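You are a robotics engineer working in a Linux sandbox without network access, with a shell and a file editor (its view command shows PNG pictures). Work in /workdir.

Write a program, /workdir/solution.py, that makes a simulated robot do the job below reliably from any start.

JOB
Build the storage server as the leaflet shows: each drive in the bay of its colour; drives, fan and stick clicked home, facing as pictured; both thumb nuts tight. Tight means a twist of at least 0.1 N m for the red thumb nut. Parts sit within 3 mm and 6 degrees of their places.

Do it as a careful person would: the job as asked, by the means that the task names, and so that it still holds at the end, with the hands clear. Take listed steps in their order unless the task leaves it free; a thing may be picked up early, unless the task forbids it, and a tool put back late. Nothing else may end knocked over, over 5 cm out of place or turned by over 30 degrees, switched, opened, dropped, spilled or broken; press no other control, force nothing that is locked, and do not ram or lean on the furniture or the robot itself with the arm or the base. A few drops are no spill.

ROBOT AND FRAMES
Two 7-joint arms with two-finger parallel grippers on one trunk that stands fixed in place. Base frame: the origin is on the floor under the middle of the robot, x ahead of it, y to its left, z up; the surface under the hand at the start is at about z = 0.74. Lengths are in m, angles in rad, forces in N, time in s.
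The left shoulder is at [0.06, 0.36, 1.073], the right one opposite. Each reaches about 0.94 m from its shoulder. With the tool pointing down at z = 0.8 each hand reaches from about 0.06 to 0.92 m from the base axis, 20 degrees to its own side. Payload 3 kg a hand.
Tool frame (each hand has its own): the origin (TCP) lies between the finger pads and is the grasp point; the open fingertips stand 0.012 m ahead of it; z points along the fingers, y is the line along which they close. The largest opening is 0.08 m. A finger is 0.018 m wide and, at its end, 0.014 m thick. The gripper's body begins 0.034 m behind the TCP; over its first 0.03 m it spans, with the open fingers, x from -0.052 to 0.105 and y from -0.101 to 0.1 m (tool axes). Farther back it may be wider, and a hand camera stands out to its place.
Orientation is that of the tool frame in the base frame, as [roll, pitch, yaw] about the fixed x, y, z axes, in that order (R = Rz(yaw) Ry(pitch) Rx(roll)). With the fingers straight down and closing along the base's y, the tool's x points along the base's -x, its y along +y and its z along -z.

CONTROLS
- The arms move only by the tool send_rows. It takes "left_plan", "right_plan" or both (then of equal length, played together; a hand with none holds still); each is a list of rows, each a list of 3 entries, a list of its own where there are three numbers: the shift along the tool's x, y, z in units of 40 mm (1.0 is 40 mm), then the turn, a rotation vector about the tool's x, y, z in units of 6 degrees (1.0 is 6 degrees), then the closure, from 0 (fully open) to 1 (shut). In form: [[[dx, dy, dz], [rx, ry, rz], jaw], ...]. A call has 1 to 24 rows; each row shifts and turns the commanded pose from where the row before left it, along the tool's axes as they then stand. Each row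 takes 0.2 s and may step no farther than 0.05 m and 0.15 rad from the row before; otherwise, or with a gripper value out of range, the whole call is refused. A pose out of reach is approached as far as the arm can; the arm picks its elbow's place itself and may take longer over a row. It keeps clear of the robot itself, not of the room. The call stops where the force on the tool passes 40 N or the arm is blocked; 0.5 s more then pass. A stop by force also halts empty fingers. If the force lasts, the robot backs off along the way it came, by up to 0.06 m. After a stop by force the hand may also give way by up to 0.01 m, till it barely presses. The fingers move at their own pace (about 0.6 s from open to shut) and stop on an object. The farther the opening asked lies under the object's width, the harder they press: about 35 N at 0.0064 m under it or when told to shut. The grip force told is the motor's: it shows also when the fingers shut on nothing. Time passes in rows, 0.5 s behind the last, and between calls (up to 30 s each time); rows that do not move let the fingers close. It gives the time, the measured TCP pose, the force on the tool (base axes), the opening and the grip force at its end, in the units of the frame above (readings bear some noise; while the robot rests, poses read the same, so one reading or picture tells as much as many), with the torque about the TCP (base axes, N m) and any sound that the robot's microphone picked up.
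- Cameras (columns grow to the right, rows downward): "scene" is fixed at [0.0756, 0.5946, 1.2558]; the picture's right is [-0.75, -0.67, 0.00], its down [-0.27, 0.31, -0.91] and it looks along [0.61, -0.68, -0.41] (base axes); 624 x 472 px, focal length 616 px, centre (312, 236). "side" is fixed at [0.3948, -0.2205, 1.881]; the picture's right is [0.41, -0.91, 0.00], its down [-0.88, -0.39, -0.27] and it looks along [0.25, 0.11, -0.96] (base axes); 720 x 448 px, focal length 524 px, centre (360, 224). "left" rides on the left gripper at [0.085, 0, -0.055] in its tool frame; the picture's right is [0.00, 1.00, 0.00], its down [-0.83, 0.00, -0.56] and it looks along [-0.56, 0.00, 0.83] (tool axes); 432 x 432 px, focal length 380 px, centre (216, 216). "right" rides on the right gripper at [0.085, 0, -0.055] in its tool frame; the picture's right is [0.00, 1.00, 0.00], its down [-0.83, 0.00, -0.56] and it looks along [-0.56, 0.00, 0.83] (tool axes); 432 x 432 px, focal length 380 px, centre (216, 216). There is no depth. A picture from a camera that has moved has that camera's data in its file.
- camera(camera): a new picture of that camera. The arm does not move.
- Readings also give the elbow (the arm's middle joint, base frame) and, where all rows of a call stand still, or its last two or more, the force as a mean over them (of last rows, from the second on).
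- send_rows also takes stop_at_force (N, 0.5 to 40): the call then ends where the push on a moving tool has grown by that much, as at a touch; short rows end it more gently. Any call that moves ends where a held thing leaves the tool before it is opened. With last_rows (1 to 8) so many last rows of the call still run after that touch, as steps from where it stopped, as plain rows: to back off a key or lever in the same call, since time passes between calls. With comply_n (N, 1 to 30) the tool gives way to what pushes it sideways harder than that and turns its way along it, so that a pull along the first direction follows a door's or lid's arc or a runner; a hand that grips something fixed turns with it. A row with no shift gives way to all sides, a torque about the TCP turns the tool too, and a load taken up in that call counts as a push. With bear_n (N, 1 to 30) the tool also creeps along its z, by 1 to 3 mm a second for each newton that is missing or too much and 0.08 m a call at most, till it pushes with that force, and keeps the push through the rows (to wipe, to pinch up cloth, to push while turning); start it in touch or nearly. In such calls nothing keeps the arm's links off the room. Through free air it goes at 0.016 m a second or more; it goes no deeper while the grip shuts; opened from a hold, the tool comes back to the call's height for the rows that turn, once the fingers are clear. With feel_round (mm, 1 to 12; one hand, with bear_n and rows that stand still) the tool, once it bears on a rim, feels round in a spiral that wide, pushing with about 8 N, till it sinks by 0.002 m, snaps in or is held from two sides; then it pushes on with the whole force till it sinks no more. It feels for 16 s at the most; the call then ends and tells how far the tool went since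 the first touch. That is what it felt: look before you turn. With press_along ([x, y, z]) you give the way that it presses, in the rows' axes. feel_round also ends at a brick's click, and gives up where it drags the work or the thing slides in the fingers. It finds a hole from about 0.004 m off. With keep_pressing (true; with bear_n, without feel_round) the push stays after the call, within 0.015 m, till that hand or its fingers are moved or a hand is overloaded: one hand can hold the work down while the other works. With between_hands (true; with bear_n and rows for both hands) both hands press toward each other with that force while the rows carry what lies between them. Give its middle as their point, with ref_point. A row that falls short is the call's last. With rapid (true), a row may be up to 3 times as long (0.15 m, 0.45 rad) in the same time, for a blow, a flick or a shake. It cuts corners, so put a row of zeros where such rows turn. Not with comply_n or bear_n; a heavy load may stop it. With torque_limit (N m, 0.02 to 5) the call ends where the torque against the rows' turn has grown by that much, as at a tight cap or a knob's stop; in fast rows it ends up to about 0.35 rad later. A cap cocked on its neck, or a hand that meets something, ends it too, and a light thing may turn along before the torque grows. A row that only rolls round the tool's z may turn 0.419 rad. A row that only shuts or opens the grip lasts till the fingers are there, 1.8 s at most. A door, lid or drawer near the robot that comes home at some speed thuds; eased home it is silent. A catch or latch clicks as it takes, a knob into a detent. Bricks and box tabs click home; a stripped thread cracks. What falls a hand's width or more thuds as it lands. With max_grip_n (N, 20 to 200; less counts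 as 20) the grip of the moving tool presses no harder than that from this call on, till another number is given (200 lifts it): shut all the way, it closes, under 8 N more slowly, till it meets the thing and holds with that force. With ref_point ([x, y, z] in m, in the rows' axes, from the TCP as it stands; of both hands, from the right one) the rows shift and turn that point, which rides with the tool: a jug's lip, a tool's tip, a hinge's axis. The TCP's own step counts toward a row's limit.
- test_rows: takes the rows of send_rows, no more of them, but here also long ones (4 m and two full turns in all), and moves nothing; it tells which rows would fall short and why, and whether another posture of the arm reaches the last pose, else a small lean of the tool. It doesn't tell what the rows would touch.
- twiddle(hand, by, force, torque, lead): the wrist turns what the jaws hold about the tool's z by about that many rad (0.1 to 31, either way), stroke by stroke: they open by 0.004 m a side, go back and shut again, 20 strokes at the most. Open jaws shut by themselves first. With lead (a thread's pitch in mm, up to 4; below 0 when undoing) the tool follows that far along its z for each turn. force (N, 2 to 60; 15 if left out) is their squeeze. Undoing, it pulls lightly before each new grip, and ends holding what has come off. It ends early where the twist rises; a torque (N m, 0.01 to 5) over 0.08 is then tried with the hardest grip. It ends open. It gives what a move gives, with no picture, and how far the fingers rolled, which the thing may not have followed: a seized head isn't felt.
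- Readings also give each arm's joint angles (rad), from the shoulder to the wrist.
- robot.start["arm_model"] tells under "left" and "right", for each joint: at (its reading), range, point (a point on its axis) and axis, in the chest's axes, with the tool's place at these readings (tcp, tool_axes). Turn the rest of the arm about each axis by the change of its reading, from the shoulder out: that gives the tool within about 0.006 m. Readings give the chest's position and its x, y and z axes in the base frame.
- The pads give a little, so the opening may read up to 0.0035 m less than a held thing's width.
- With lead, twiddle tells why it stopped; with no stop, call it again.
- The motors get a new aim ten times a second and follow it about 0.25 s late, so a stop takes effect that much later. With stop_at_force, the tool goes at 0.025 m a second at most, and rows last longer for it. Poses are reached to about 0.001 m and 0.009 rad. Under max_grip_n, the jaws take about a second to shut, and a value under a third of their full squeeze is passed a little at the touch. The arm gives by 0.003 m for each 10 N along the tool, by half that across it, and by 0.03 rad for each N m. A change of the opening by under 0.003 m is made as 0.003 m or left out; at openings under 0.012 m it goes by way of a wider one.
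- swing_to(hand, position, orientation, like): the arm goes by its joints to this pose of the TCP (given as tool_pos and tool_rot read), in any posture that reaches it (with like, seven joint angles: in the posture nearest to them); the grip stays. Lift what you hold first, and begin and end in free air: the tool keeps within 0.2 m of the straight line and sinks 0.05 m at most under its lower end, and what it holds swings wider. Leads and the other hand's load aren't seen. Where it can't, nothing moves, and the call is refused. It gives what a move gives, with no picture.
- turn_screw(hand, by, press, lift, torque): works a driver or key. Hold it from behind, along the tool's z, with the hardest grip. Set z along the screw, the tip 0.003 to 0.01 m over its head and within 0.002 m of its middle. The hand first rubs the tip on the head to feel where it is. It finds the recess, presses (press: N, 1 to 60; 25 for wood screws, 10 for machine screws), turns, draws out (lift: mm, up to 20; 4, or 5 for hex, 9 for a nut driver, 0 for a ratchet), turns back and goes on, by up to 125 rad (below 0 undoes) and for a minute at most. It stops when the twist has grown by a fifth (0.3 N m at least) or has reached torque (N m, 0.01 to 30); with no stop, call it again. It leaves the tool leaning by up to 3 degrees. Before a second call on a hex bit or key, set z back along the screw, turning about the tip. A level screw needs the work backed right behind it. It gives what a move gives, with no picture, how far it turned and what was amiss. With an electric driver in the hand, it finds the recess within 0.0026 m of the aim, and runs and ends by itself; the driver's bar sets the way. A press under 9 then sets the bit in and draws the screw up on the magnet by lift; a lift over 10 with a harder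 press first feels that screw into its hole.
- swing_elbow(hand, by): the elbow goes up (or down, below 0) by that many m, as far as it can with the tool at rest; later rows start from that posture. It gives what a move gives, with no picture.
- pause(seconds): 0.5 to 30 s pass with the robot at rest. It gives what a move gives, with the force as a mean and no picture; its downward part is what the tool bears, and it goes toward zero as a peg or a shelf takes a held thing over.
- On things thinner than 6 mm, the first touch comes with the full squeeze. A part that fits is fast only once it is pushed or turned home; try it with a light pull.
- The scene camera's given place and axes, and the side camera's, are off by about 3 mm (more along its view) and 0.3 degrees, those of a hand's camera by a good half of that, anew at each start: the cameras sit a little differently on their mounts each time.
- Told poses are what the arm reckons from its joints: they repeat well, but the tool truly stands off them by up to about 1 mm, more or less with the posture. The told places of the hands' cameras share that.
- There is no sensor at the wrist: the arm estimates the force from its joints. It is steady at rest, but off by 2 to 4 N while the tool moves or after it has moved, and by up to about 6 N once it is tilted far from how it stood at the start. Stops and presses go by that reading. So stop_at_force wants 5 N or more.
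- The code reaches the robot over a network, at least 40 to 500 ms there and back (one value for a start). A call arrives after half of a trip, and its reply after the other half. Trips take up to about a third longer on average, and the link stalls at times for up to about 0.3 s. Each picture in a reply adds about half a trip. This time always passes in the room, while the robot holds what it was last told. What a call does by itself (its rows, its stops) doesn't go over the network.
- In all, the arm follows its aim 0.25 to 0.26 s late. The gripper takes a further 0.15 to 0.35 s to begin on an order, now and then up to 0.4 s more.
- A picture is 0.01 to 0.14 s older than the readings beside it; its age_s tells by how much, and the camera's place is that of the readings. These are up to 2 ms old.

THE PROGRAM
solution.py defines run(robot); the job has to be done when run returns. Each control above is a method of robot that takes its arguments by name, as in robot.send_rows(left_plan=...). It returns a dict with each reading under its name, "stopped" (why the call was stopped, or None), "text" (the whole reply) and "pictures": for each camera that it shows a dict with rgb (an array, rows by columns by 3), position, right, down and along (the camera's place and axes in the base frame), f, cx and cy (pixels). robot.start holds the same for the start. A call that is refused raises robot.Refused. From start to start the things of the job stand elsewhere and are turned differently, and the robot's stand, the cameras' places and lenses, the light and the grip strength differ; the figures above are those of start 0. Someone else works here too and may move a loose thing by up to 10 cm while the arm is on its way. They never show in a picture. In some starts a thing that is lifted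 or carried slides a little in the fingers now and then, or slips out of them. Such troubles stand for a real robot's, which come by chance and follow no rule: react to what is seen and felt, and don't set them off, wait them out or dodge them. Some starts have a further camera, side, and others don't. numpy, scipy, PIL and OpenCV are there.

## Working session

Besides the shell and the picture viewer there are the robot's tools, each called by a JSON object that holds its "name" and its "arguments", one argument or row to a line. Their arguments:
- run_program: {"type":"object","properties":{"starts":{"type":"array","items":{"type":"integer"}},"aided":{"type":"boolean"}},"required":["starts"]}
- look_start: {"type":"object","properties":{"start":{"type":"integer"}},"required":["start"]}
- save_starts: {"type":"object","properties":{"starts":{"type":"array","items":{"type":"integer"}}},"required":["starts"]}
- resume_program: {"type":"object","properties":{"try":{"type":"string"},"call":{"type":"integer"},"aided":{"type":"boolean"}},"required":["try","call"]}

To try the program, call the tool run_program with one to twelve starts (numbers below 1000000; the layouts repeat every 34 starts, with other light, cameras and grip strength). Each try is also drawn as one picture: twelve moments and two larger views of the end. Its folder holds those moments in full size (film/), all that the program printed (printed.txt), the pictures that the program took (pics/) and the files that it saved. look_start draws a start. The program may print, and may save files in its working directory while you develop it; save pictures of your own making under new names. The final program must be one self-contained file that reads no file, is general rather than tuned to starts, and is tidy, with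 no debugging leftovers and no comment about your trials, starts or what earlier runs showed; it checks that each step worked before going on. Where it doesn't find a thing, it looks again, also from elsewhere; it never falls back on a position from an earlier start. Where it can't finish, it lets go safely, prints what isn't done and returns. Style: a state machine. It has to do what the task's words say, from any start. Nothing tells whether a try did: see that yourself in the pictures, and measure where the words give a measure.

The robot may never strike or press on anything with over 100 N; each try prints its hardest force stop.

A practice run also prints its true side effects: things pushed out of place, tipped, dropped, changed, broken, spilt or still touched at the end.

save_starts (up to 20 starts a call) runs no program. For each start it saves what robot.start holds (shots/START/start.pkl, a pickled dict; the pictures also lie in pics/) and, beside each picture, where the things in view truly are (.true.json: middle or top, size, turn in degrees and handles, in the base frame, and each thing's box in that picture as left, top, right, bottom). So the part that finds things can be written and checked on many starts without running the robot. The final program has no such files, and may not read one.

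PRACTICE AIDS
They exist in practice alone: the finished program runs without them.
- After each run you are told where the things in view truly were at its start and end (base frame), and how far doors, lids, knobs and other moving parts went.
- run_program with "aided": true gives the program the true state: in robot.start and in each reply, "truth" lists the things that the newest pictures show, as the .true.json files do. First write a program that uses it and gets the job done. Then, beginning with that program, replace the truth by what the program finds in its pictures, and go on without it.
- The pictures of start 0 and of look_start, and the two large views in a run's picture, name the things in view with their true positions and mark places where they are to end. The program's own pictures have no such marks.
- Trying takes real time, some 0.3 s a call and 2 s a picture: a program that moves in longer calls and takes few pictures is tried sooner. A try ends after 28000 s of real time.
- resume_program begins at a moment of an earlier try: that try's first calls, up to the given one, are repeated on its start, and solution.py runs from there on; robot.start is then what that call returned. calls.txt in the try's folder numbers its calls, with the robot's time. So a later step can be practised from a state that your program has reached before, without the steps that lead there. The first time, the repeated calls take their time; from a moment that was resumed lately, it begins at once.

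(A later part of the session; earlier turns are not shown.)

```bash
cd /workdir && cat src/e_world.py
```

```text
# ---------------------------------------------------------------- how the things lie and are held

def loose(width):
    """The least opening that frees a thing of this width."""
    return min(max(width + 4 * MM, 13 * MM), FULL_OPENING)


class Grip:
    """The tool's pose in a thing's frame, with the width between the jaws.

    To reach farther the hand may come rolled; the thing then swings into line as it is lifted."""

    def __init__(self, pose, width, cost=0.0, roll=0.0):
        self.pose, self.width, self.cost, self.roll = pose, width, cost, roll
        self.approach = pose @ turn(x=roll)
        self.snug = width > FULL_OPENING - MM
        self.release = loose(width + 0.03 * abs(roll)) if width else 0.0


def pinches(points, closing, approach, width, tilts, cost=0.0, rolls=(0,)):
    """Grips at points in mm. They close along one direction and come along another, tilted about the first."""
    grips = []
    for point, tilt, roll, sign in itertools.product(points, tilts, rolls, (1, -1)):
        y = sign * np.array(closing, float)
        z = place(turn(*np.multiply(closing, tilt * DEG)), approach)
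        grips.append(Grip(frame(np.multiply(point, MM), np.transpose([np.cross(y, z), y, z])), width * MM, cost + abs(tilt) / 40, roll * DEG))
    return grips


def lying(shape, up):
    """The pose at the base's axis in which the thing rests on the bench with this direction of its own upward."""
    side = np.cross(up, UP)
    tipped = turn(*(side * np.pi / 2 if side.any() else [np.pi * (up[2] < 0), 0, 0]))
    corners = shape.solid.at(tipped).corners().reshape(-1, 3)
    middle = (corners.min(0) + corners.max(0)) / 2
    return shift(-middle[0], -middle[1], BENCH_Z - corners[:, 2].min()) @ tipped


X, Y = np.eye(3)[:2]
PLATE = 4 * MM
FACING = -90 * DEG
HALF_TURN = [np.eye(4), turn(z=np.pi)]
ANY_TURN = [turn(z=k * 15 * DEG) for k in range(24)]
FAN_TURNS = [shift(z=0.04) @ turn(x=k * np.pi / 2) @ shift(z=-0.04) for k in range(4)]
TILTS = (0, 15, -15, 30, -30, 45, -45)


class Thing:
    """A thing on the bench. Its pose is kept relative to its carrier: a hand, the chassis or nothing."""

    def __init__(self, name, shape, rests=(), yaws=(), alike=(np.eye(4),), grips=(), turns=(np.eye(4),), presses=(), sure=0.6):
        self.name, self.shape, self.yaws, self.alike, self.sure = name, shape, yaws, alike, sure
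        self.rests = [lying(shape, up) for up in rests]
        self.upright = lying(shape, UP)
        self.grips = [Grip(spin @ grip.pose, grip.width, grip.cost, grip.roll) for grip in grips if self.takes(grip) for spin in turns]
        self.presses = presses
        self.carrier, self.local, self.gripped, self.lost = None, turn(z=FACING), None, True

    def takes(self, grip):
        """Whether the hand is clear of the thing itself in this grip."""
        solid = self.shape.solid.at(inverse(grip.approach))
        return PALM.gap(solid) > 3 * MM and finger_boxes(max(grip.release, grip.width + 4 * MM)).gap(solid) > MM

    @property
    def pose(self):
        return self.local if self.carrier is None else self.carrier.pose @ self.local

    @property
    def solid(self):
        return self.shape.solid.at(self.pose)

    def put(self, pose, carrier=None):
        self.carrier, self.lost = carrier, False
        self.local = pose if carrier is None else inverse(carrier.pose) @ pose


def make_fixtures():
    quarters = FACING + np.arange(4) * np.pi / 2
    return [Thing("bench", bench_shape(), yaws=FACING + np.arange(-6, 6.1, 0.5) * DEG),
            Thing("leaflet", leaflet_shape(), yaws=FACING + np.arange(-25, 26) * DEG, sure=0.5),
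            Thing("rack", rack_shape(), yaws=quarters, sure=0.55),
            Thing("panel rack", panel_rack_shape(), yaws=quarters[:2], alike=HALF_TURN)]


def make_chassis():
    bays = [grip for x in BAYS.values() for z, tilts in ((58, [0]), (60, TILTS[1:3]), (61, TILTS[3:5]))
            for grip in pinches([(x, 0, z)], Y, -UP, 77.2, tilts, abs(x) / 60)]
    return Thing("chassis", chassis_shape(), [UP], grips=bays, sure=0.55)


def make_drive(colour):
    flat = [grip for side in (1, -1) for x, tilts in ((6.5, [0]), (8.5, TILTS[1:3]), (9.5, TILTS[3:5]))
            for grip in pinches([(side * x, 0, 32)], Y, -side * X, 70, tilts)]
    return Thing(f"{colour} drive", drive_shape(colour), [UP, X, -X, Y, -Y],
                 grips=pinches([(0, 0, 86)], Y, -UP, 70, TILTS) + flat,
                 presses=pinches([(0, 0, 112)], Y, -UP, 0, TILTS[:5]))


def make_fan():
    edges = [grip for side in (1, -1) for x, tilts in ((10.5, [0]), (12, TILTS[1:3]), (14, TILTS[3:5]))
             for grip in pinches([(side * x, 0, 40)], Y, -side * X, 80, tilts)]
    deep = pinches([(0, 0, 68)], X, -UP, 25, TILTS[:3])
    shallow = [grip for y in (26, -26) for z, tilts in ((84, [0]), (86, TILTS[1:3])) for grip in pinches([(0, y, z)], X, -UP, 25, tilts, 0.3)]
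    return Thing("fan", fan_shape(), [X, UP, -X], alike=FAN_TURNS, sure=0.65,
                 grips=edges + deep + shallow, turns=FAN_TURNS,
                 presses=pinches([(0, 0, 92)], Y, -UP, 0, [0]) + pinches([(0, 0, 95)], X, -UP, 0, TILTS[1:5]))


def make_filter():
    return Thing("dust filter", filter_shape(), [UP, X], alike=HALF_TURN,
                 grips=pinches([(0, 24, 90), (0, -24, 90)], X, -UP, 6, TILTS))


def make_panel():
    return Thing("side panel", panel_shape(), [Y], alike=HALF_TURN, sure=0.3,
                 grips=pinches([(72, 0, 96), (-72, 0, 96)], Y, -UP, 3, TILTS[:5]),
                 presses=pinches([(0, 0, 114)], Y, -UP, 0, [0]))


def make_lid():
    tilts = (*TILTS[:5], 38, -38)
    return Thing("lid", lid_shape(), [UP], alike=HALF_TURN,
                 grips=pinches([(0, 0, 22)], Y, -UP, 16, tilts) + pinches([(22, 0, 22), (-22, 0, 22)], Y, -UP, 16, tilts, 1)
                 + pinches([(x, 0, 26) for x in (-22, 0, 22)], Y, -UP, 16, tilts, 3, rolls=(14, -14)))


def make_nut():
    grips = [grip for z, tilts in ((13.5, [0]), (15.7, TILTS[1:3]), (16.7, TILTS[3:5])) for grip in pinches([(0, 0, z)], Y, -UP, 17.6, tilts)]
    return Thing("thumb nut", nut_shape(), [UP, X], alike=ANY_TURN, grips=grips, turns=ANY_TURN[:12], sure=0.7)


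def make_stick():
    return Thing("boot stick", stick_shape(), [UP, Y, X], alike=HALF_TURN, sure=0.3,
                 grips=pinches([(0, 0, 35)], X, -UP, 18, (0, 15, -15, 33, -33, 45, -45)),
                 presses=pinches([(0, 1, 57)], X, -UP, 0, [33]) + pinches([(0, -1, 57)], X, -UP, 0, [-33]))


# ---------------------------------------------------------------- what is known of the bench

class World:
    """Both arms and all things, kept up to date from the hands' cameras."""

    def __init__(self, link):
        self.link = link
        self.arms = [Arm(link, side) for side in SIDES]
        self.bench, self.leaflet, self.rack, self.panel_rack = self.fixtures = make_fixtures()
        self.chassis, self.fan, self.filter, self.lid, self.stick = make_chassis(), make_fan(), make_filter(), make_lid(), make_stick()
        self.drives = [make_drive(colour) for colour in BAYS]
        self.panels, self.nuts = [make_panel(), make_panel()], [make_nut(), make_nut()]
        self.things = [self.bench, self.leaflet, self.chassis, self.lid, self.panel_rack, *self.drives, self.filter, self.stick,
                       self.rack, *self.panels, self.fan, *self.nuts]

    def other(self, arm):
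        return self.arms[arm is self.arms[0]]

    def load(self, arm):
        return next((thing for thing in self.things if thing.carrier is arm), None)

    def known(self, without):
        return [thing for thing in self.things if not thing.lost and thing not in without]

    def solids(self, *without):
        return Boxes.joined(thing.solid for thing in self.known(without))

    def opaques(self, *without):
        beyond = [] if self.bench.lost or self.bench in without else [BEYOND_BENCH.at(self.bench.pose)]
        return Boxes.joined(beyond + [thing.shape.opaque.at(thing.pose) for thing in self.known(without)])

    def picture(self, arm):
        picture = self.link.call("camera", camera=arm.side)["pictures"][arm.side]
        arm.exact = camera_pose(picture) @ inverse(CAMERA)
        if arm.camera_offset is None:
            fingers = View(picture, CAMERA, Boxes())
            found, _ = fit(finger_shape(arm.gap), np.eye(4), [fingers], Boxes(), CAMERA, [1.5 * MM, 1.5 * MM, 3 * MM] + [0.01 * DEG] * 3)
            arm.camera_offset = shift(*-found[:3, 3])
        blockers = Boxes.joined([finger_boxes(arm.gap).grown(MM).at(arm.pose), self.other(arm).body()])
        return View(picture, arm.pose @ arm.camera_offset @ CAMERA, blockers)

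    def guesses(self, thing, views, others, depths):
        """Groups of poses at which to look for the thing, the likeliest first."""
        yield [] if thing.lost else [self.supported(thing, thing.pose)]
        if len(thing.yaws):
            yield outline_guesses(thing.shape, thing.yaws, views, depths)
        if thing in self.panels and not self.panel_rack.lost:
            yield self.panel_slots()
        for rest in thing.rests if thing.shape.colour != "any" else ():
            yield [self.supported(thing, pose) for pose in colour_guesses(thing.shape, rest, views, others, depths)]

    def panel_slots(self):
        return [self.panel_rack.pose @ shift(0, y * MM, PLATE) for y in PANEL_SLOTS]

    def supported(self, thing, pose, views=()):
        """The pose, set on the bench or on a rack's plate if it is nearly there: along the line of sight, or else upright."""
        if thing is self.bench:
            return shift(z=BENCH_Z - pose[2, 3]) @ pose
        if thing is self.leaflet:
            return pose
        corners = thing.shape.solid.at(pose).corners().reshape(-1, 3)
        plates = Boxes.joined(rack.solid for rack in (self.rack, self.panel_rack) if not rack.lost and thing not in self.fixtures)
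        over_plate = plates.distance(corners * [1, 1, 0] + [0, 0, BENCH_Z + PLATE / 2]) == 0
        over_plate |= self.rack.lost and thing in (*self.drives, self.filter, self.stick)
        rise = (BENCH_Z + PLATE * over_plate - corners[:, 2]).max()
        way = unit(views[0].eye - corners.mean(0)) if len(views) == 1 else UP
        return shift(*rise * way / max(way[2], 0.5)) @ pose if abs(rise) < 7 * MM else pose

    def locate(self, thing, views):
        """Finds the thing in the pictures, where it was or anywhere else. Returns whether it did."""
        others = self.opaques(thing)
        depths = [view.open_depth(others) for view in views]
        taken = Boxes.joined(rival.solid for rival in self.known([thing, *self.fixtures])).grown(4 * MM)
        for rank, guesses in enumerate(self.guesses(thing, views, others, depths)):
            guesses = [pose for pose in guesses if taken.distance([thing.shape.middle(pose)[:3, 3]])[0] > 0]
            pose, mark = best_fit(thing.shape, guesses, views, others, depths, expected=rank == 0)
            if mark > thing.sure:
                if thing is not self.chassis:
                    pose = self.supported(thing, pose, views)
                if thing in self.panels and not self.panel_rack.lost:
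                    self.refine(self.panel_rack, views)
                    pose = next((slot for slot in self.panel_slots() if apart(slot, pose)[0] < 0.025), pose)
                if thing in self.nuts and pose[2, 2] > 0.9:
                    pose = pose @ turn(z=heading(thing.pose) - heading(pose))
                likes = sorted((pose @ spin for spin in thing.alike), key=lambda like: apart(like, thing.pose)[1])
                thing.put(max(likes, key=lambda like: blade_match(like, views, others)) if thing is self.fan else likes[0])
                return True
        thing.lost = True
        return False

    def refine(self, thing, views, distance=1.5 * MM):
        """Corrects a resting thing's pose by a little. Returns the share of its edges that were found."""
        shape = thing.shape
        pose, share = fit(shape, self.supported(thing, thing.pose), views, self.opaques(thing), shape.middle(thing.pose), shape.doubt(distance))
        thing.put(pose if thing is self.chassis else self.supported(thing, pose, views))
        return share

    def gauge(self, thing, views):
        """Measures how a thing sits in the hand, as it was gripped or slid. Returns the share of its edges that were found."""
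        arm, others, gripped = thing.carrier, self.opaques(thing), thing.carrier.pose @ thing.gripped
        plays = ((1.2 * MM, 0.1 * MM, 0.4 * DEG + min(thing.shape.lean, DEG)), (6 * MM, 6 * MM, 8 * DEG))
        if thing in self.panels:
            plays = ((1e-5, 1e-5, 1e-5),) * 2
        firm, slid = (fit(thing.shape, gripped, views, others, arm.pose, [x, 0.3 * MM, z, 0.3 * DEG, swivel, 0.4 * DEG]) for x, z, swivel in plays)
        pose, share = slid if slid[1] > firm[1] + 0.08 else firm
        thing.put(pose, arm)
        if share > firm[1]:
            thing.gripped = thing.local
        return share
```

```bash
cd /workdir && cat src/f_plan.py
```

```text
# ---------------------------------------------------------------- planning

SAFE_Z = BENCH_Z + 0.175
Hold = namedtuple("Hold", "cost arm grip")
Carry = namedtuple("Carry", "cost first second meeting goal")


def raised(pose, by):
    return shift(z=by) @ pose


def lowest(boxes):
    return boxes.corners()[..., 2].min()


def above(pose, boxes, height=SAFE_Z):
    """The pose, lifted until the boxes that ride with it are above this height."""
    return raised(pose, max(height - lowest(boxes.at(pose)), 0))


def cheapest(choices):
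    return sorted(choices, key=lambda choice: choice.cost)


class Planner:
    """Chooses hands, grips, places and paths that are in reach and touch nothing."""

    def __init__(self, world):
        self.world = world
        self.meetings = {}

    def riding(self, arm):
        """Boxes round the hand and its load, in the tool frame."""
        load = self.world.load(arm)
        return Boxes.joined([arm.hand(), *([load.shape.solid.at(load.local)] if load else [])])

    def room(self, arm, poses):
        """The least gap that the arm leaves on its way through these poses; below 0 if it can't go there."""
        joints, strain = arm.chain.solve(poses)
        if not np.isfinite(strain).all():
            return -1.0
        world, riding = self.world, self.riding(arm)
        obstacles = Boxes.joined([world.solids(world.load(arm)), world.other(arm).body()])
        return min(Boxes.joined([riding.at(pose), links]).gap(obstacles) for pose, links in zip(poses, arm.chain.links(joints)))

    def route(self, arm, goal):
        """Poses that lead to the goal over the tops of the things."""
        riding, routes = self.riding(arm), []
        for height, pull in ((0, 0), (0.04, 0), (0.04, 0.08), (0.12, 0.08), (0.12, 0.2)):
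            ends = [above(end, riding, SAFE_Z + height) for end in (arm.pose, goal)]
            ends = [shift(*pull * unit((arm.chain.points[0] - end[:3, 3]) * [1, 1, 0])) @ end for end in ends]
            corners = [arm.pose, *ends, goal]
            poses = [pose for a, b in zip(corners, corners[1:]) if max(apart(a, b)) > 1e-4 for pose in arm.chain.between(a, b, 0.03)]
            routes.append((self.room(arm, poses or [goal]), poses))
            if routes[-1][0] > 15 * MM:
                break
        gap, poses = max(routes, key=lambda route: route[0])
        if gap < 3 * MM:
            raise Trouble(f"the {arm.side} hand has no free way")
        return poses

    def holds(self, thing, pose, holds):
        """Those holds that work on the thing at this pose, coming from above, with their costs added."""
        obstacles, usable = self.world.solids(thing), []
        for arm in self.world.arms:
            own = [hold for hold in holds if hold.arm is arm]
            if not own:
                continue
            tools = [pose @ hold.grip.approach for hold in own]
            over = SAFE_Z - lowest(thing.shape.solid.at(pose))
            strains = arm.chain.solve(tools + [raised(tool, over) for tool in tools])[1].reshape(2, -1).max(0)
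            for hold, tool, strain in zip(own, tools, strains):
                if np.isfinite(strain) and tool[2, 2] < -0.6:
                    hand = arm.hand(hold.grip.release).at(tool)
                    gap = Boxes.joined(hand.at(shift(z=z)) for z in (0, 0.02, 0.045, 0.07, 0.1, 0.13)).gap(obstacles)
                    if gap > 0.5 * MM:
                        usable.append(hold._replace(cost=hold.cost + strain + np.exp(-gap / (4 * MM)) + 3 * max(-tool[2, 0], 0)))
        return cheapest(usable)

    def every_hold(self, grips):
        return [Hold(grip.cost, arm, grip) for arm in self.world.arms for grip in grips]

    def meeting(self, thing, giver, taker):
        """A pose of the thing in the air at which one hand can take it from the other, if there is one."""
        a, b = giver.grip.pose, taker.grip.pose
        if a[:3, 2] @ b[:3, 2] > 0.7:
            return None
        taking = Boxes.joined(taker.arm.hand(taker.grip.width + 12 * MM).at(b @ shift(z=-back)) for back in (0, 0.03, 0.06))
        if taking.gap(giver.arm.hand(giver.grip.release).at(a)) < 4 * MM:
            return None
        down, across = unit(a[:3, 2] + b[:3, 2]), unit(a[:3, 2] - b[:3, 2]) * giver.arm.chain.sign
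        level = frame(rotation=[np.cross(down, across), across, -down]) @ shift(*-(a[:3, 3] + b[:3, 3]) / 2)
        poses = [shift(x, 0, SAFE_Z + 0.13) @ turn(z=yaw * DEG) @ turn(y=pitch * DEG) @ level
                 for x in (0.5, 0.6) for yaw in (0, 25, -25) for pitch in (0, -20, 20)]
        (joints_a, strain_a), (joints_b, strain_b) = (hold.arm.chain.solve([pose @ hold.grip.pose for pose in poses]) for hold in (giver, taker))
        strain = strain_a + strain_b + 4 * np.maximum(0.6 - np.minimum(joints_a, joints_b)[:, 5], 0)
        best = np.argmin(strain)
        if strain[best] < 1.5:
            if giver.arm.chain.links(joints_a[[best]])[0].gap(taker.arm.chain.links(joints_b[[best]])[0]) > 0.03:
                return poses[best]
        return None

    def ends(self, thing, goals, holds, fits=None):
        """Those holds that work at one of the goals, each with its goal."""
        holds = [hold for hold in holds if not hold.grip.snug and not hold.grip.roll and (fits is None or fits(hold.grip))]
        return [(hold, goal) for goal in goals for hold in self.holds(thing, goal, holds)]

    def handover(self, thing, givers, ends):
        """The cheapest carry from one of the givers to one of the ends by way of the other hand."""
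        pairs = [Carry(giver.cost + taker.cost + 1, giver, taker, None, goal)
                 for giver in givers for taker, goal in ends if giver.arm is not taker.arm]
        for carry in cheapest(pairs):
            key = carry.first.arm, carry.first.grip, carry.second.grip
            if key not in self.meetings:
                self.meetings[key] = self.meeting(thing, carry.first, carry.second)
            if self.meetings[key] is not None:
                return carry._replace(meeting=self.meetings[key])
        return None

    def direct(self, thing, starts, goals, fits=None):
        """The cheapest carry from one of these holds to one of the goals in the same grip."""
        aligned = {Grip(start.grip.pose, start.grip.width): start for start in starts}
        ends = self.ends(thing, goals, [start._replace(grip=grip) for grip, start in aligned.items()], fits)
        return next(iter(cheapest(Carry(hold.cost, aligned[hold.grip], None, None, goal) for hold, goal in ends)), None)

    def carry(self, thing, starts, goals, fits, keep_out):
        """The best way to a goal, or else to a free place on the bench from which the thing can go on.

        Returns the carry and whether it ends at a goal."""
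        every = self.every_hold(thing.grips)
        if all(start.grip.snug for start in starts):
            return self.unwedging(thing, starts, every), False
        starts = [start for start in starts if not start.grip.snug]
        ends = self.ends(thing, goals, every, fits)

        def finish(holds):
            return self.direct(thing, holds, goals, fits) or self.handover(thing, holds, ends)

        carry = goals and finish(starts)
        if carry:
            return carry, True
        for passed in (False, True):
            carries = []
            for spot in itertools.islice(self.free_spots(thing, keep_out), 24):
                for yaw in FACING + np.arange(4) * np.pi / 2:
                    pose = shift(*spot[:2]) @ turn(z=yaw) @ thing.upright
                    there = self.handover(thing, starts, self.ends(thing, [pose], every)) if passed else self.direct(thing, starts, [pose])
                    onward = there and self.holds(thing, pose, every)
                    onward = onward and (finish(onward) if goals else onward[0])
                    if onward:
                        carries.append(there._replace(cost=there.cost + onward.cost))
                if len(carries) > 5:
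                    break
            if carries:
                return cheapest(carries)[0], False
        raise Trouble(f"no way to move the {thing.name}")

    def unwedging(self, thing, starts, holds):
        """A snug grip can't let go by itself: the other hand takes the thing out of it with a deep grip, best from its top."""
        deep = [hold._replace(cost=hold.cost + hold.grip.pose[2, 2]) for hold in holds
                if not hold.grip.snug and thing.shape.solid.distance([hold.grip.pose[:3, 3]])[0] == 0]
        carry = self.handover(thing, starts, [(hold, None) for hold in deep])
        if carry is None:
            raise Trouble(f"no way to take the {thing.name}")
        return carry

    def free_spots(self, thing, keep_out):
        """Places on the bench with room round them, the near and roomy ones first."""
        world = self.world
        radius = np.linalg.norm(thing.shape.solid.at(thing.upright).corners()[..., :2], axis=2).max()
        width = BENCH_HALF_WIDTH * MM - radius - 0.03
        grid = itertools.product(np.arange(-width, width, 0.02), np.arange(radius + 0.03, 0.36, 0.02), [2 * MM])
        spots = place(world.bench.pose, list(grid))
        room = Boxes.joined([world.solids(thing, world.bench), keep_out]).distance(spots) - radius
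        spots, room = spots[room > 0.015], room[room > 0.015]
        way = np.linalg.norm(spots - thing.pose[:3, 3], axis=1)
        spots = spots[np.argsort(way - 4 * np.minimum(room, 0.06) + 2 * np.maximum(spots[:, 0] - 0.72, 0))]
        while len(spots):
            yield spots[0]
            spots = spots[np.linalg.norm(spots - spots[0], axis=1) > 0.06]

    def stand(self):
        """Where the chassis is worked on: facing the robot, at the bench's near edge, midway between the racks."""
        world = self.world
        ends = np.sort([[pick(place(inverse(world.bench.pose), rack.solid.corners())[..., 0]) for pick in (np.min, np.max)]
                        for rack in (world.rack, world.panel_rack)], axis=None)
        return world.bench.pose @ shift(ends[1:3].mean(), 0.105)

    def slide_paths(self):
        """Ways to slide the chassis to its stand, as poses."""
        start, stand = self.world.chassis.pose, self.stand()
        a, b = np.r_[start[:2, 3], heading(start)], np.r_[stand[:2, 3], 0]
        short = wrapped(heading(stand) - a[2])
        for angle in [short] + [short - np.sign(short) * 2 * np.pi] * int(abs(short) > 2.5):
            b[2] = a[2] + angle
            spots = [a[:2]] + [b[:2] + (x, y) for x in (0, 0.03, 0.06, 0.09) for y in (0, -0.015, 0.015)]
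            for corners in [[a, b]] + [[a, np.r_[spot, a[2]], np.r_[spot, b[2]], b] for spot in spots]:
                steps = [step for p, q in zip(corners, corners[1:])
                         for step in np.linspace(p, q, int(np.linalg.norm((q - p) * [1, 1, 0.15]) / 0.008) + 2)[1:]]
                yield [start] + [shift(x, y, start[2, 3]) @ turn(z=yaw) for x, y, yaw in steps]

    def slide_path(self):
        """The way with the least in it: its poses, the loose things to move aside, and the room it sweeps."""
        world, ways = self.world, []
        for poses in self.slide_paths():
            swept = Boxes.joined(CHASSIS_BASE.at(pose) for pose in poses)
            blockers, cost = [], 0.002 * len(poses)
            for thing in world.known([world.bench, world.chassis]):
                gap = swept.gap(thing.solid)
                crowded = thing in (world.fan, *world.nuts) and CHASSIS_BASE.at(poses[-1]).gap(thing.solid) < 0.025
                if thing.carrier is None and (crowded or gap < min(8 * MM, CHASSIS_BASE.at(poses[0]).gap(thing.solid) - 2 * MM)):
                    blockers.append(thing)
                    cost += 1 if thing in world.nuts else 3 if thing in (world.fan, world.lid) else 100
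                cost += 0.2 * np.exp(-max(gap, 0) / 0.01)
            ways.append((cost, poses, blockers, swept))
        cost, *way = min(ways, key=lambda way: way[0])
        if cost > 100:
            raise Trouble("the chassis has no free way to its stand")
        return way

    def slide_hold(self, poses):
        """The hold that takes the chassis farthest along its way, and the poses that far."""
        chassis, tries = self.world.chassis, []
        obstacles = self.world.solids(chassis)
        for hold in self.holds(chassis, poses[0], self.every_hold(chassis.grips)):
            chain, hand = hold.arm.chain, hold.arm.hand(FULL_OPENING)
            tools = [pose @ hold.grip.pose for pose in poses]
            strain = chain.solve(tools)[1]
            strain[1:][np.abs(np.diff([chain.split(tool)[5] for tool in tools])) > 1] = np.inf
            count = len(list(itertools.takewhile(lambda k: strain[k] < 1.6 and hand.at(tools[k]).gap(obstacles) > 4 * MM, range(len(tools)))))
            if count > 1:
                tries.append((-count, hold.cost + strain[:count].max(), hold))
        if not tries:
            raise Trouble("the chassis is out of reach")
        count, _, hold = min(tries, key=lambda entry: entry[:2])
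        return hold, poses[:-count]

    def entry(self, thing, goal):
        """How far over the goal the thing is still clear of everything."""
        obstacles = self.world.solids(thing)
        lifts = np.arange(0, 0.18, 2 * MM)
        return next((lift for lift in lifts if thing.shape.solid.at(raised(goal, lift)).gap(obstacles) > 4 * MM), lifts[-1])
```

```bash
cd /workdir && cat src/g_job.py
```

```text
# ---------------------------------------------------------------- the job

class State(enum.Enum):
    SURVEY, CHOOSE, SLIDE, PICK, HAND_OVER, PLACE, PRESS, TAMP, SCREW, CHECK, RECOVER, FINISH, DONE = range(13)


class Step:
    """A place in the chassis, the things that may go there, and how they are made fast."""

    def __init__(self, things, position, fastening=None, any_way=False, short=0.0, mouth=0.0):
        self.things, self.seat, self.fastening, self.any_way = things, shift(*np.multiply(position, MM)), fastening, any_way
        self.short, self.mouth = short, mouth
        self.done = False

    def fits(self, grip):
        """A nut is screwed on with the hand along its axis."""
        return self.fastening is not State.SCREW or grip.pose[2, 2] < -np.cos(4 * DEG)


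def leaflet_steps(world):
    lid_top = POST_TOP + LID_THICKNESS
    return [*(Step([drive], (x, 0, DECK), State.PRESS) for drive, x in zip(world.drives, BAYS.values())),
            Step([world.fan], (FAN_X, 0, DECK), State.PRESS, short=12 * MM),
            Step([world.filter], (FILTER_X, 0, DECK), mouth=18 * MM),
            *(Step(world.panels, (0, y, DECK), State.TAMP, mouth=16 * MM) for y in (GROOVE_Y, -GROOVE_Y)),
            Step([world.lid], (0, 0, POST_TOP), any_way=True),
            *(Step(world.nuts, (x, 0, lid_top), State.SCREW, any_way=True) for x in (POST_X, -POST_X)),
            Step([world.stick], (*PORT, DECK), State.PRESS)]


def station(x, y, lean, yaw=0):
    """The tool's pose from which its camera looks down on the bench."""
    return shift(x, y, BENCH_Z + 0.56) @ turn(z=yaw * DEG) @ turn(y=-lean * DEG) @ frame(rotation=[[0, -1, 0], [-1, 0, 0], [0, 0, -1]]) @ inverse(CAMERA)


STATIONS = [[station(0.57, 0.3, 10), station(0.57, 0.04, 10), station(0.57, -0.2, 10), station(0.6, -0.42, 10, -15)],
            [station(0.78, -0.48, 0, -15), station(0.78, -0.25, 0), station(0.78, 0.0, 0), station(0.78, 0.27, 0)]]
NUT_TORQUE, NUT_PITCH, NUT_TRAVEL = 0.2, 0.8, 5 * MM
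PATIENCE = 60


def moved(before, after):
    distance, angle = apart(before, after)
    return distance > 12 * MM or angle > 12 * DEG


class Build:
    """The state machine. Each state's method does its part and returns the next state."""

    def __init__(self, robot):
        self.link = Link(robot)
        self.world = World(self.link)
        self.planner = Planner(self.world)
        self.steps = leaflet_steps(self.world)
        self.step = self.thing = self.carry = self.path = None
        self.aligned = self.seating = False
        self.keep_out = Boxes()
        self.effort = 0

    def run(self):
        state = State.SURVEY
        while state is not State.DONE:
            self.effort += 1
            if self.effort > 2 * PATIENCE:
                state = State.FINISH
            try:
                state = getattr(self, state.name.lower())()
            except Trouble as trouble:
                print(f"{state.name}: {trouble}")
                self.effort += 5
                state = State.RECOVER

    # ------------------------------------------------------------ moves

    def travel(self, arm, goal):
        if sum(apart(arm.pose, goal)) > 5 * MM:
            stopped = arm.follow(self.planner.route(arm, goal))
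            if stopped or moved(arm.pose, goal):
                raise Trouble(f"the {arm.side} hand did not arrive: {stopped}")

    def park(self, arm):
        goal = shift(0.45, -0.5 * arm.chain.sign, BENCH_Z + 0.38) @ DOWN
        if moved(arm.pose, goal):
            self.travel(arm, goal)

    def rise(self, arm):
        """Lifts the hand straight up over the things, gently at first."""
        top = above(arm.pose, self.planner.riding(arm))
        if top[2, 3] > arm.pose[2, 3] + 5 * MM:
            clear = raised(arm.pose, min(0.04, top[2, 3] - arm.pose[2, 3]))
            stopped = arm.follow(arm.chain.between(arm.pose, clear, 0.006) + arm.chain.between(clear, top, 0.02))
            if stopped:
                raise Trouble(f"the {arm.side} hand could not rise: {stopped}")

    def descend(self, arm, goal, force=8, step=0.012):
        """Goes over the goal and down to it, stopping at a touch. Returns the height that is left."""
        over = raised(goal, arm.pose[2, 3] - goal[2, 3])
        arm.follow(arm.chain.between(arm.pose, over, 0.012) + [over] + arm.chain.between(over, goal, step), stop_at_force=force)
        self.feel_load(arm)
        return arm.pose[2, 3] - goal[2, 3]

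    def come_down(self, arm, goal, force=8):
        if self.descend(arm, goal, force) > 3 * MM:
            raise Trouble(f"the {arm.side} hand met something on its way down")

    def feel_load(self, arm):
        load = self.world.load(arm)
        if load and arm.empty:
            raise Trouble(f"the {load.name} slipped out")

    def reach_for(self, thing, arm, grip):
        """Brings the open hand down round the thing and shuts it. Returns False if the thing had moved."""
        world, planned = self.world, thing.pose
        self.park(world.other(arm))
        obstacles = world.solids(thing, world.bench, world.rack)
        openings = [min(grip.width + spare * MM, FULL_OPENING) for spare in (20, 12)]
        arm.opening = next((opening for opening in openings if opening > grip.release and not grip.roll
                            and arm.hand(opening).at(planned @ grip.approach).gap(obstacles) > 4 * MM), grip.release)
        self.travel(arm, above(planned @ grip.approach, arm.hand()))
        for lift in (0.04, 0.0):
            view = world.picture(arm)
            if view.frames(view.project((thing.pose @ grip.pose)[:3, 3])[0], 30):
                if not world.locate(thing, [view]) or moved(planned, thing.pose):
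                    self.rise(arm)
                    return False
            if grip.snug and not lift:
                self.straddle(thing, arm, thing.pose @ grip.pose)
            else:
                self.come_down(arm, raised(thing.pose @ grip.approach, lift), 10)
        self.take(thing, arm, grip)
        return True

    def straddle(self, thing, arm, tool):
        """Gets the jaws round a thing as wide as their opening. One finger goes down first and shoves it into line."""
        up, across = max(np.r_[thing.pose[:3, :3].T, -thing.pose[:3, :3].T], key=lambda axis: axis[2]), tool[:3, 1]
        tip = min(place(tool, [(x, FULL_OPENING / 2, FINGERTIP) for x in (-9 * MM, 9 * MM)]), key=lambda point: point @ up)
        depth = ((thing.solid.corners() - tip) @ up).max()

        def pose(out, under, roll):
            return shift(*tip + out * MM * across + (depth - under * MM) * up) @ turn(*roll * DEG * np.cross(up, across)) @ shift(*-tip) @ tool

        self.come_down(arm, pose(3, 5.5, 8), 10)
        goal = pose(-3.3, depth / MM, 0)
        arm.creep([pose(-1.5, 5.5, 8), pose(-3, 3.5, 0), goal], 25)
        if arm.pose[2, 3] > goal[2, 3] + depth - 3 * MM:
            raise Trouble(f"the jaws did not get round the {thing.name}")

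    def tuck(self, thing, goal, mouth):
        """Lowers a long thing into its slot. The far corner goes in first and finds the slot's end, then the rest swings down."""
        arm, tool = thing.carrier, inverse(thing.local)
        half = thing.shape.solid.half[0] * [1, 1, 0]
        corner = -np.sign(tool[:3, 3]) * half * (half == half.max())
        along, across = unit(corner), unit(np.cross(UP, corner))
        tilt = 6 * MM / half.max()

        def pose(inside, height, tilt, aside=0):
            return goal @ shift(*corner + (aside * across - inside * along) * MM + height * UP) @ turn(*tilt * across) @ shift(*-corner) @ tool

        sway = 0.012 * half.max() / MM
        path = [pose(4, mouth + under * MM, tilt, side * sway) for under, side in ((3, 0), (0, 0), (-1.5, 1), (-3, -1), (-5, 1), (-9, 0))]
        arm.creep(path + [pose(-1, mouth - 9 * MM, tilt), pose(-0.7, mouth - 9 * MM, 0)], 20)

    def take(self, thing, arm, grip):
        arm.set_opening(max(grip.width - 8 * MM, 0))
        if not -min(4 * MM, 0.6 * grip.width) < arm.gap - grip.width < 2.5 * MM + 0.012 * abs(grip.roll):
            arm.set_opening(min(max(arm.gap, grip.width) + 10 * MM, FULL_OPENING))
            raise Trouble(f"the {arm.side} hand missed the {thing.name}")
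        arm.width = grip.width
        miss = (inverse(arm.pose) @ thing.pose @ grip.approach)[:3, 3] * [1, 0, 1]
        thing.carrier = arm
        thing.local = thing.gripped = shift(*miss) @ inverse(grip.pose)

    def let_go(self, arm, carrier=None):
        thing = self.world.load(arm)
        thing.put(thing.pose, carrier)
        arm.set_opening(loose(arm.width))

    def push(self, arm, goal):
        """Presses down to the goal and beyond, ever more firmly, until it snaps home."""
        for force, step in ((34, 1 * MM), (40, 2 * MM)):
            if not self.link.clicked:
                self.descend(arm, raised(goal, -16 * MM), force, step)

    # ------------------------------------------------------------ states

    def survey(self):
        """Looks over the bench, and again from other places while something is missing."""
        world, views = self.world, []
        for stations in STATIONS:
            for pose in stations:
                arm = world.arms[int(pose[1, 3] < -0.1)]
                self.park(world.other(arm))
                arm.opening = 0.05 if arm.camera_offset is None else FULL_OPENING
                self.travel(arm, pose)
                views.append(world.picture(arm))
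            missing = [thing.name for thing in world.things if thing.lost and not world.locate(thing, views)]
            if not missing:
                return State.CHOOSE
        raise Trouble(f"not found: {', '.join(missing)}")

    def choose(self):
        """Decides what is to be moved next, where to, and by which hand."""
        world, planner = self.world, self.planner
        held = world.load(world.arms[0]) or world.load(world.arms[1])
        if self.effort > PATIENCE:
            self.step = None
            if not held:
                return State.FINISH
        elif not held:
            if any(thing.lost for thing in world.things):
                return State.SURVEY
            distance, angle = apart(world.chassis.pose, planner.stand())
            self.aligned |= distance < 15 * MM and angle < 5 * DEG
            if self.aligned:
                self.step, self.keep_out = next((step for step in self.steps if not step.done), None), Boxes()
                if self.step is None:
                    return State.FINISH
                seat = world.chassis.pose @ self.step.seat
                self.thing = min((thing for thing in self.step.things if thing.carrier is None), key=lambda thing: apart(thing.pose, seat)[0])
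            else:
                self.path, blockers, swept = planner.slide_path()
                if not blockers:
                    return State.SLIDE
                self.step, self.thing, self.keep_out = None, blockers[0], swept.grown(0.02)
        thing = self.thing
        if held:
            starts = [Hold(0.0, thing.carrier, Grip(inverse(thing.local), thing.carrier.width))]
        else:
            starts = planner.holds(thing, thing.pose, planner.every_hold(thing.grips))
        goals, fits = [], self.step and self.step.fits
        if self.step:
            goals = [raised(world.chassis.pose @ self.step.seat @ spin, self.step.short) for spin in thing.alike[:None if self.step.any_way else 1]]
        self.carry, self.seating = planner.carry(thing, starts, goals, fits, self.keep_out)
        return State.PICK if not held else State.HAND_OVER if self.carry.second else State.PLACE

    def slide(self):
        """Slides the chassis toward its stand, holding it by a bay."""
        chassis = self.world.chassis
        (_, arm, grip), poses = self.planner.slide_hold(self.path)
        if self.reach_for(chassis, arm, grip):
            steps = [inverse(a @ grip.pose) @ b @ grip.pose for a, b in zip(poses, poses[1:])]
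            stopped = arm.follow(list(itertools.accumulate(steps, np.matmul, initial=arm.pose)))
            self.let_go(arm)
            self.rise(arm)
            self.world.locate(chassis, [self.world.picture(arm)])
            if stopped:
                raise Trouble(f"the chassis stuck: {stopped}")
        return State.CHOOSE

    def pick(self):
        _, arm, grip = self.carry.first
        if not self.reach_for(self.thing, arm, grip):
            return State.CHOOSE
        self.rise(arm)
        self.feel_load(arm)
        return State.HAND_OVER if self.carry.second else State.PLACE

    def hand_over(self):
        world, thing = self.world, self.thing
        giver, (_, taker, grip) = thing.carrier, self.carry.second
        self.travel(giver, self.carry.meeting @ inverse(thing.local))
        world.gauge(thing, [world.picture(giver)])
        taker.opening = min(grip.width + 12 * MM, FULL_OPENING)
        self.travel(taker, thing.pose @ grip.pose @ shift(z=-0.06))
        view = world.picture(taker)
        seen, _ = fit(thing.shape, thing.pose, [view], Boxes(), thing.shape.middle(thing.pose), [2 * MM] * 3 + [1 * DEG] * 3)
        if taker.follow(taker.chain.between(taker.pose, seen @ grip.pose @ shift(z=-0.04), 0.012)
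                        + [seen @ grip.pose @ shift(z=z) for z in np.linspace(-0.04, 0, 5)], stop_at_force=8):
            raise Trouble("the hands met at the handover")
        thing.put(seen, giver)
        self.take(thing, taker, grip)
        giver.set_opening(loose(giver.width))
        giver.follow([giver.pose @ shift(z=-back) for back in np.r_[np.arange(0.003, 0.025, 0.003), 0.04, 0.06, 0.08]])
        self.feel_load(taker)
        world.gauge(thing, [world.picture(taker)])
        self.park(giver)
        return State.CHOOSE

    def place(self):
        """Carries the thing over its goal, measures both, and lowers it in."""
        world, thing, step = self.world, self.thing, self.seating and self.step
        arm, chassis = thing.carrier, world.chassis
        seat = inverse(chassis.pose) @ self.carry.goal
        goal = self.carry.goal
        planned = goal @ inverse(thing.local)
        entry = self.planner.entry(thing, goal)
        self.link.clicked = False
        self.park(world.other(arm))
        self.travel(arm, above(planned, self.planner.riding(arm)))
        for near in (False, True):
            views = [world.picture(arm)]
            world.gauge(thing, views)
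            if step and thing is not world.lid:
                world.refine(chassis, views)
                goal = chassis.pose @ seat
            tool = goal @ inverse(thing.local)
            if moved(planned, tool):
                self.rise(arm)
                return State.CHOOSE
            if not near:
                self.come_down(arm, raised(tool, entry))
        if step and step.mouth:
            self.tuck(thing, goal, step.mouth)
        left = self.descend(arm, raised(tool, -3 * MM), 9, 2 * MM) - 3 * MM
        if not step:
            self.let_go(arm)
            self.rise(arm)
            world.locate(thing, [world.picture(arm)])
            return State.CHOOSE
        allowed = {State.PRESS: entry - 9 * MM, State.SCREW: NUT_TRAVEL + 1.6 * MM}.get(step.fastening, 3 * MM)
        if left > allowed and not step.mouth:
            arm.send([np.eye(4)] * 2, bear_n=8, feel_round=5, press_along=(-UP @ arm.pose[:3, :3]).tolist())
            self.feel_load(arm)
            left = arm.pose[2, 3] - tool[2, 3]
        if left > allowed:
            raise Trouble(f"the {thing.name} did not go in")
        if step.fastening is State.SCREW:
            return State.SCREW
        if step.fastening is State.PRESS and not step.short:
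            self.push(arm, tool)
        self.let_go(arm, chassis)
        self.rise(arm)
        thing.put(raised(goal, -step.short), chassis)
        return step.fastening if step.fastening and not self.link.clicked else State.CHECK

    def over_top(self, thing):
        """Brings shut fingertips just over the thing's top. Returns the arm and its pose in touch with the seated thing."""
        holds = self.planner.holds(thing, raised(thing.pose, 2 * MM), self.planner.every_hold(thing.presses))
        if not holds:
            raise Trouble(f"no way to press the {thing.name}")
        _, arm, grip = holds[0]
        self.park(self.world.other(arm))
        arm.opening = 0.0
        self.travel(arm, above(thing.pose @ grip.pose, arm.hand()))
        self.descend(arm, raised(thing.pose @ grip.pose, self.step.short + 6 * MM))
        return arm, thing.pose @ grip.pose

    def press(self):
        """Presses the thing home with the shut fingertips."""
        arm, goal = self.over_top(self.thing)
        self.push(arm, goal)
        self.rise(arm)
        if not self.link.clicked:
            raise Trouble(f"the {self.thing.name} did not click home")
        return State.CHECK

    def tamp(self):
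        """Feels that a clear thing's top is where it should be."""
        arm, goal = self.over_top(self.thing)
        left = self.descend(arm, raised(goal, -4 * MM), 8, 1.5 * MM) - 4 * MM
        self.rise(arm)
        if abs(left) > 2.5 * MM:
            raise Trouble(f"the {self.thing.name} does not sit in its groove")
        return State.CHECK

    def screw(self):
        """Runs the nut down its stud until the twist rises."""
        thing, arm = self.thing, self.thing.carrier
        thing.put(self.world.chassis.pose @ self.step.seat, self.world.chassis)
        arm.exact, arm.opening = None, 0.03
        for _ in range(6):
            why = self.link.call("twiddle", hand=arm.side, by=20, force=15, torque=NUT_TORQUE, lead=NUT_PITCH)["text"].partition("stopped:")[2]
            if why:
                break
        self.rise(arm)
        if "torque asked" not in why:
            raise Trouble(f"the {thing.name} did not come tight")
        return State.CHECK

    def check(self):
        """Looks that the thing is in its place before the step counts as done."""
        world, thing = self.world, self.thing
        self.step.done, self.effort = True, 0
        return State.CHOOSE

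    def recover(self):
        """Frees the hands. A thing that fell or did not sit right counts as loose again."""
        world = self.world
        if self.step and not self.step.done and self.thing.carrier is world.chassis:
            self.thing.put(self.thing.pose)
        for arm in world.arms:
            load = world.load(arm)
            if load and (arm.empty or load is world.chassis):
                self.let_go(arm)
                load.lost = True
            self.rise(arm)
        return State.CHOOSE

    def finish(self):
        """Sets down whatever is still held, clears the hands and tells what is left undone."""
        for arm in self.world.arms:
            with contextlib.suppress(Trouble):
                if self.world.load(arm):
                    self.descend(arm, raised(arm.pose, BENCH_Z - lowest(self.planner.riding(arm).at(arm.pose))))
                    self.let_go(arm)
                self.rise(arm)
                self.park(arm)
        undone = [step.things[0].name for step in self.steps if not step.done]
        print(f"Not done: {', '.join(undone)}" if undone else "The server is built.")
        return State.DONE


def run(robot):
    Build(robot).run()
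```

```bash
cd /workdir && cat src/z_dev.py mk.py ed.py L.sh lg.sh rs.py; ls; ls runs | tail -20
```

```text
# ================================================================ development hooks (not part of the final program)
import pickle, time, re, traceback
np.set_printoptions(precision=1, suppress=True, linewidth=200)
_log = None
_B = None
_n = [0]; _n0 = [0]; _t0 = time.time()
def log(*a):
    _log.write(' '.join(map(str, a)) + '\n'); _log.flush()
def _p(T):
    return f"({T[0,3]*1000:.1f},{T[1,3]*1000:.1f},{(T[2,3]-BENCH_Z)*1000:.1f} h{heading(T)/DEG:.1f} l{np.arccos(np.clip(abs(T[2,2]),0,1))/DEG:.1f})"
def _d(A, B):
    s = untwist(inverse(A) @ B); return f"{s[:3]*1000}{s[3:]/DEG}"
_call = Link.call
def _c(self, control, **k):
    if _n[0] - _n0[0] > CAP or time.time() - _t0 > 4000: raise RuntimeError('development cap')
    r = _call(self, control, **k); _n[0] += 1
    side = k.get('hand') or k.get('camera') or ('left' if 'left_plan' in k else 'right')
    extra = ' | '.join(l for l in r['text'].split('\n') if l.strip() and 'mean force' not in l and 'stops so far' not in l and not re.match(r'(t|left_\w+|right_\w+|\w+ angles|chest \w+|truth|\w+ joints allow.*?):', l))
    if control != 'camera':
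        opt = {a: b for a, b in k.items() if 'plan' not in a and a != 'hand'}
        n = len(k.get(side + '_plan', ()))
        P = np.array(r[side + '_tool_pos']) * 1000 - [0, 0, 740]
        log(f"   #{_n[0]} t{r['t']:.0f} {side[0]} {control if control!='send_rows' else n} {opt or ''} p{P} F{np.array(r[side+'_force'])} gap{r[side+'_finger_gap']*1000:.1f}/{r[side+'_finger_force']:.0f}", extra[:400])
    else:
        self.pic = r['pictures'][side]
    if 'truth' in r: self.truth = r['truth']
    return r
Link.call = _c
_pic = World.picture
def _picture(self, arm):
    v = _pic(self, arm); v.n = _n[0]
    pickle.dump(dict(pic=self.link.pic, camera=v.camera, blockers=(v.blockers.centre, v.blockers.axes, v.blockers.half), tool=arm.pose, side=arm.side, gap=arm.gap,
                     things=[(t.name, t.pose, t.lost) for t in self.things], truth=getattr(self.link, 'truth', None)), open(f'v{_n[0]:03d}.pkl', 'wb'))
    log(f"   #{_n[0]} picture {arm.side}")
    return v
World.picture = _picture
_bf = best_fit
def best_fit(shape, guesses, *a, **k):
    p, m = _bf(shape, guesses, *a, **k); _marks.append(round(m, 2)); return p, m
_marks = []
def _wrap(name):
    f = getattr(World, name)
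    def g(self, thing, views, *a, **k):
        before = thing.pose; _marks.clear(); t = time.time(); r = f(self, thing, views, *a, **k)
        log(f"      {name} {thing.name} {r if isinstance(r,bool) else round(r,2)} {_marks or ''} {_p(thing.pose)} d{_d(before, thing.pose) if apart(before,thing.pose)[0]<0.3 else ''} {time.time()-t:.1f}s")
        return r
    setattr(World, name, g)
for _name in ('locate', 'refine', 'gauge'): _wrap(_name)
def _state(s):
    f = getattr(Build, s)
    def g(self):
        log(f"{s.upper()} {self.thing.name if self.thing and s not in ('choose','survey','slide') else ''}"); t = time.time()
        if STOP and STOP(self, s): return State.DONE
        if s == 'choose':
            pickle.dump(dict(things=[(t.local, t.lost, None if t.carrier is None else getattr(t.carrier, 'side', 'chassis')) for t in self.world.things],
                             done=[x.done for x in self.steps], aligned=self.aligned, arms=[(a.camera_offset, a.opening, a.width) for a in self.world.arms],
                             model=self.link.readings['arm_model'], readings={k: v for k, v in self.link.readings.items() if k not in ('pictures','truth')}, thing=self.thing and self.world.things.index(self.thing)), open(f's{_n[0]:03d}.pkl', 'wb'))
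        try: r = f(self)
        except Trouble as e:
            log('TROUBLE', e); raise
        if s == 'choose' and r in (State.PICK, State.PLACE, State.HAND_OVER):
            c = self.carry
            log(f"   plan {self.thing.name} {'seat' if self.seating else 'relay'} {c.first.arm.side} cost{c.first.cost:.2f} tool{_p(self.thing.pose@c.first.grip.pose)} goal{c.goal is not None and _p(c.goal)}", f"via {_p(c.meeting)} tool{_p(c.meeting@c.second.grip.pose)}" if c.second else '', f'{time.time()-t:.1f}s')
        return r
    setattr(Build, s, g)
for _s in State:
    if hasattr(Build, _s.name.lower()): _state(_s.name.lower())
def run(robot):
    global _log, _B
    _log = open('log.txt', 'w'); t = time.time()
    saved = pickle.loads(RESUME) if RESUME else None
    if saved and 'arm_model' not in robot.start: robot.start['arm_model'] = saved['model']
    _B = b = Build(robot)
    if saved:
        _n0[0] = _n[0] = saved['n']; w = b.world
        for th, (local, lost, car) in zip(w.things, saved['things']):
            th.gripped, th.local, th.lost, th.carrier = local, local, lost, {None: None, 'chassis': w.chassis, 'left': w.arms[0], 'right': w.arms[1]}[car]
        for x, d in zip(b.steps, saved['done']): x.done = d
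        for a, (o, op, wd) in zip(w.arms, saved['arms']): a.camera_offset, a.opening, a.width = o, op, wd
        b.aligned = saved['aligned']; b.thing = None if saved['thing'] is None else w.things[saved['thing']]
        if saved.get('hook'): exec(saved['hook'])
        _sv = Build.survey
        def once(self):
            Build.survey = _sv; return State.CHOOSE
        Build.survey = once
    try: b.run()
    except Exception:
        log(traceback.format_exc()); print(traceback.format_exc()[-600:])
    log(f"END done={sum(x.done for x in b.steps)} real {time.time()-t:.0f}s cpu {time.process_time():.0f}s sim {b.link.readings['t']:.0f}s")
"""mk.py [final] [stop=EXPR] [resume=DIR:N] [hook=FILE]"""
import sys,glob,pickle
a=dict(x.split('=',1) if '=' in x else (x,1) for x in sys.argv[1:])
src=''.join(open(f).read() for f in sorted(glob.glob('/workdir/src/[a-y]_*.py')))
if 'final' not in a:
    src+=open('/workdir/src/z_dev.py').read()
    src+=f"STOP = {'lambda b, s: '+a['stop'] if 'stop' in a else None}\n"
    src+=f"CAP = {a.get('cap',800)}\n"
    r=None
    if 'resume' in a:
        d,n=a['resume'].split(':'); r=pickle.load(open(f'/workdir/runs/{d}/s{int(n):03d}.pkl','rb')); r['n']=int(n)
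        if 'hook' in a: r['hook']=open(a['hook']).read()
        r=pickle.dumps(r)
    src+=f"RESUME = {r!r}\n"
compile(src,'s','exec'); open('/workdir/solution.py','w').write(src); print(len(src.split('\n')),'lines')
"""tiny exact-replace helper"""
def ed(name,*pairs):
    import glob
    p=glob.glob(f'/workdir/src/{name}_*.py')[0]; s=open(p).read()
    for a,b in zip(pairs[::2],pairs[1::2]):
        assert s.count(a)==1,(s.count(a),a)
        s=s.replace(a,b)
    open(p,'w').write(s)
def cut(name,start,end,new):
    import glob
    p=glob.glob(f'/workdir/src/{name}_*.py')[0]; s=open(p).read()
    assert s.count(start)==1,(s.count(start),start)
    i=s.index(start); j=s.index(end,i+len(start)) if end else len(s)
    open(p,'w').write(s[:i]+new+s[j:])
#!/bin/bash
# L.sh RUN LINEFROM LINETO [width]
sed -n "$2,$3p" runs/$1*/log.txt | sed "s/{'stop_at_force': \([0-9]*\)}/f\1/; s/stopped in row \([0-9]*\) ([a-z]* hand): the force on the tool ch[a-z]* by/STOP\1/; s/ as much as was asked.*got//; s/; the commanded pose is now the measured one//; s/, 'press_along': \[[^]]*\]//; s/ [0-9.]*s$//; s/|\? \?hardest press of base, trunk or arm so far: [0-9]* N//; s/  */ /g; s/\[ /[/g" | grep -v "picture [lr]" | cut -c1-${4:-170}
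#!/bin/bash
# lg.sh RUN FROM TO  (call numbers)
awk -v a=$2 -v b=${3:-99999} '{ if (match($0,/^   #[0-9]+/)) n=substr($0,5,RLENGTH-4)+0; if (n>=a && n<=b) print }' runs/$1*/log.txt | sed "s/left_mean force.*\]//; s/{'stop_at_force': \([0-9]*\)}/f\1/; s/stopped in row \([0-9]*\) ([a-z]* hand): the force on the tool ch[a-z]* by/STOP\1/; s/|\? \?stops so far: [0-9]*, the hardest at [0-9]* N//; s/ as much as was asked.*got//; s/  */ /g; s/\[ /[/g" | grep -v "picture [lr]" | cut -c1-${4:-170}
"""restore a Build offline from sNNN.pkl"""
from dev import *
from ov import getview
class R:
    class Refused(Exception): pass
def restore(run,n,start=0):
    s=load(glob.glob(f'runs/{run}*/s{n:03d}.pkl')[0]); r=R(); r.start=s.get('readings') or load(f'shots/{start}/start.pkl')
    b=Build(r); w=b.world
    for th,(local,lost,car) in zip(w.things,s['things']):
        th.gripped,th.local,th.lost,th.carrier=local,local,lost,{None:None,'chassis':w.chassis,'left':w.arms[0],'right':w.arms[1]}[car]
    for x,d in zip(b.steps,s['done']): x.done=d
    for a,(o,op,wd) in zip(w.arms,s['arms']): a.camera_offset,a.opening,a.width=o,op,wd
    b.aligned=s['aligned']; b.thing=None if s['thing'] is None else w.things[s['thing']]
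    return b
def P(T): return f"({T[0,3]*1000:.1f},{T[1,3]*1000:.1f},{(T[2,3]-BENCH_Z)*1000:.1f} h{heading(T)/DEG:.1f} l{np.arccos(np.clip(abs(T[2,2]),0,1))/DEG:.1f})"
L.sh
base.py
dev.py
dev_shape.py
ed.py
ex1.py
ex2.py
ex3.py
ex4.py
ex5.py
ex6.py
ex7.py
h1.py
lay.py
lg.sh
meas.py
mk.py
mont.py
ov.py
pics
pk.py
rs.py
runs
shots
slides.py
solution.py
src
start0
t1.py
t10.py
t11.py
t12.py
t13.py
t14.py
t15.py
t16.py
t17.py
t18.py
t19.py
t2.py
t20.py
t21.py
t22.py
t23.py
t24.py
t25.py
t26.py
t27.py
t28.py
t3.py
t4.py
t5.py
t6.py
t7.py
t8.py
t9.py
tmp
tp.sh
tplan.py
tr.py
014_start7
015_start28
016_start0
017_start0
018_start9
019_start9
020_start9
021_start9
022_start9
023_start9
024_start9
025_start9
026_start9
027_start9
028_start9
029_start9
030_start34
030_start40
030_start46
030_start58
```

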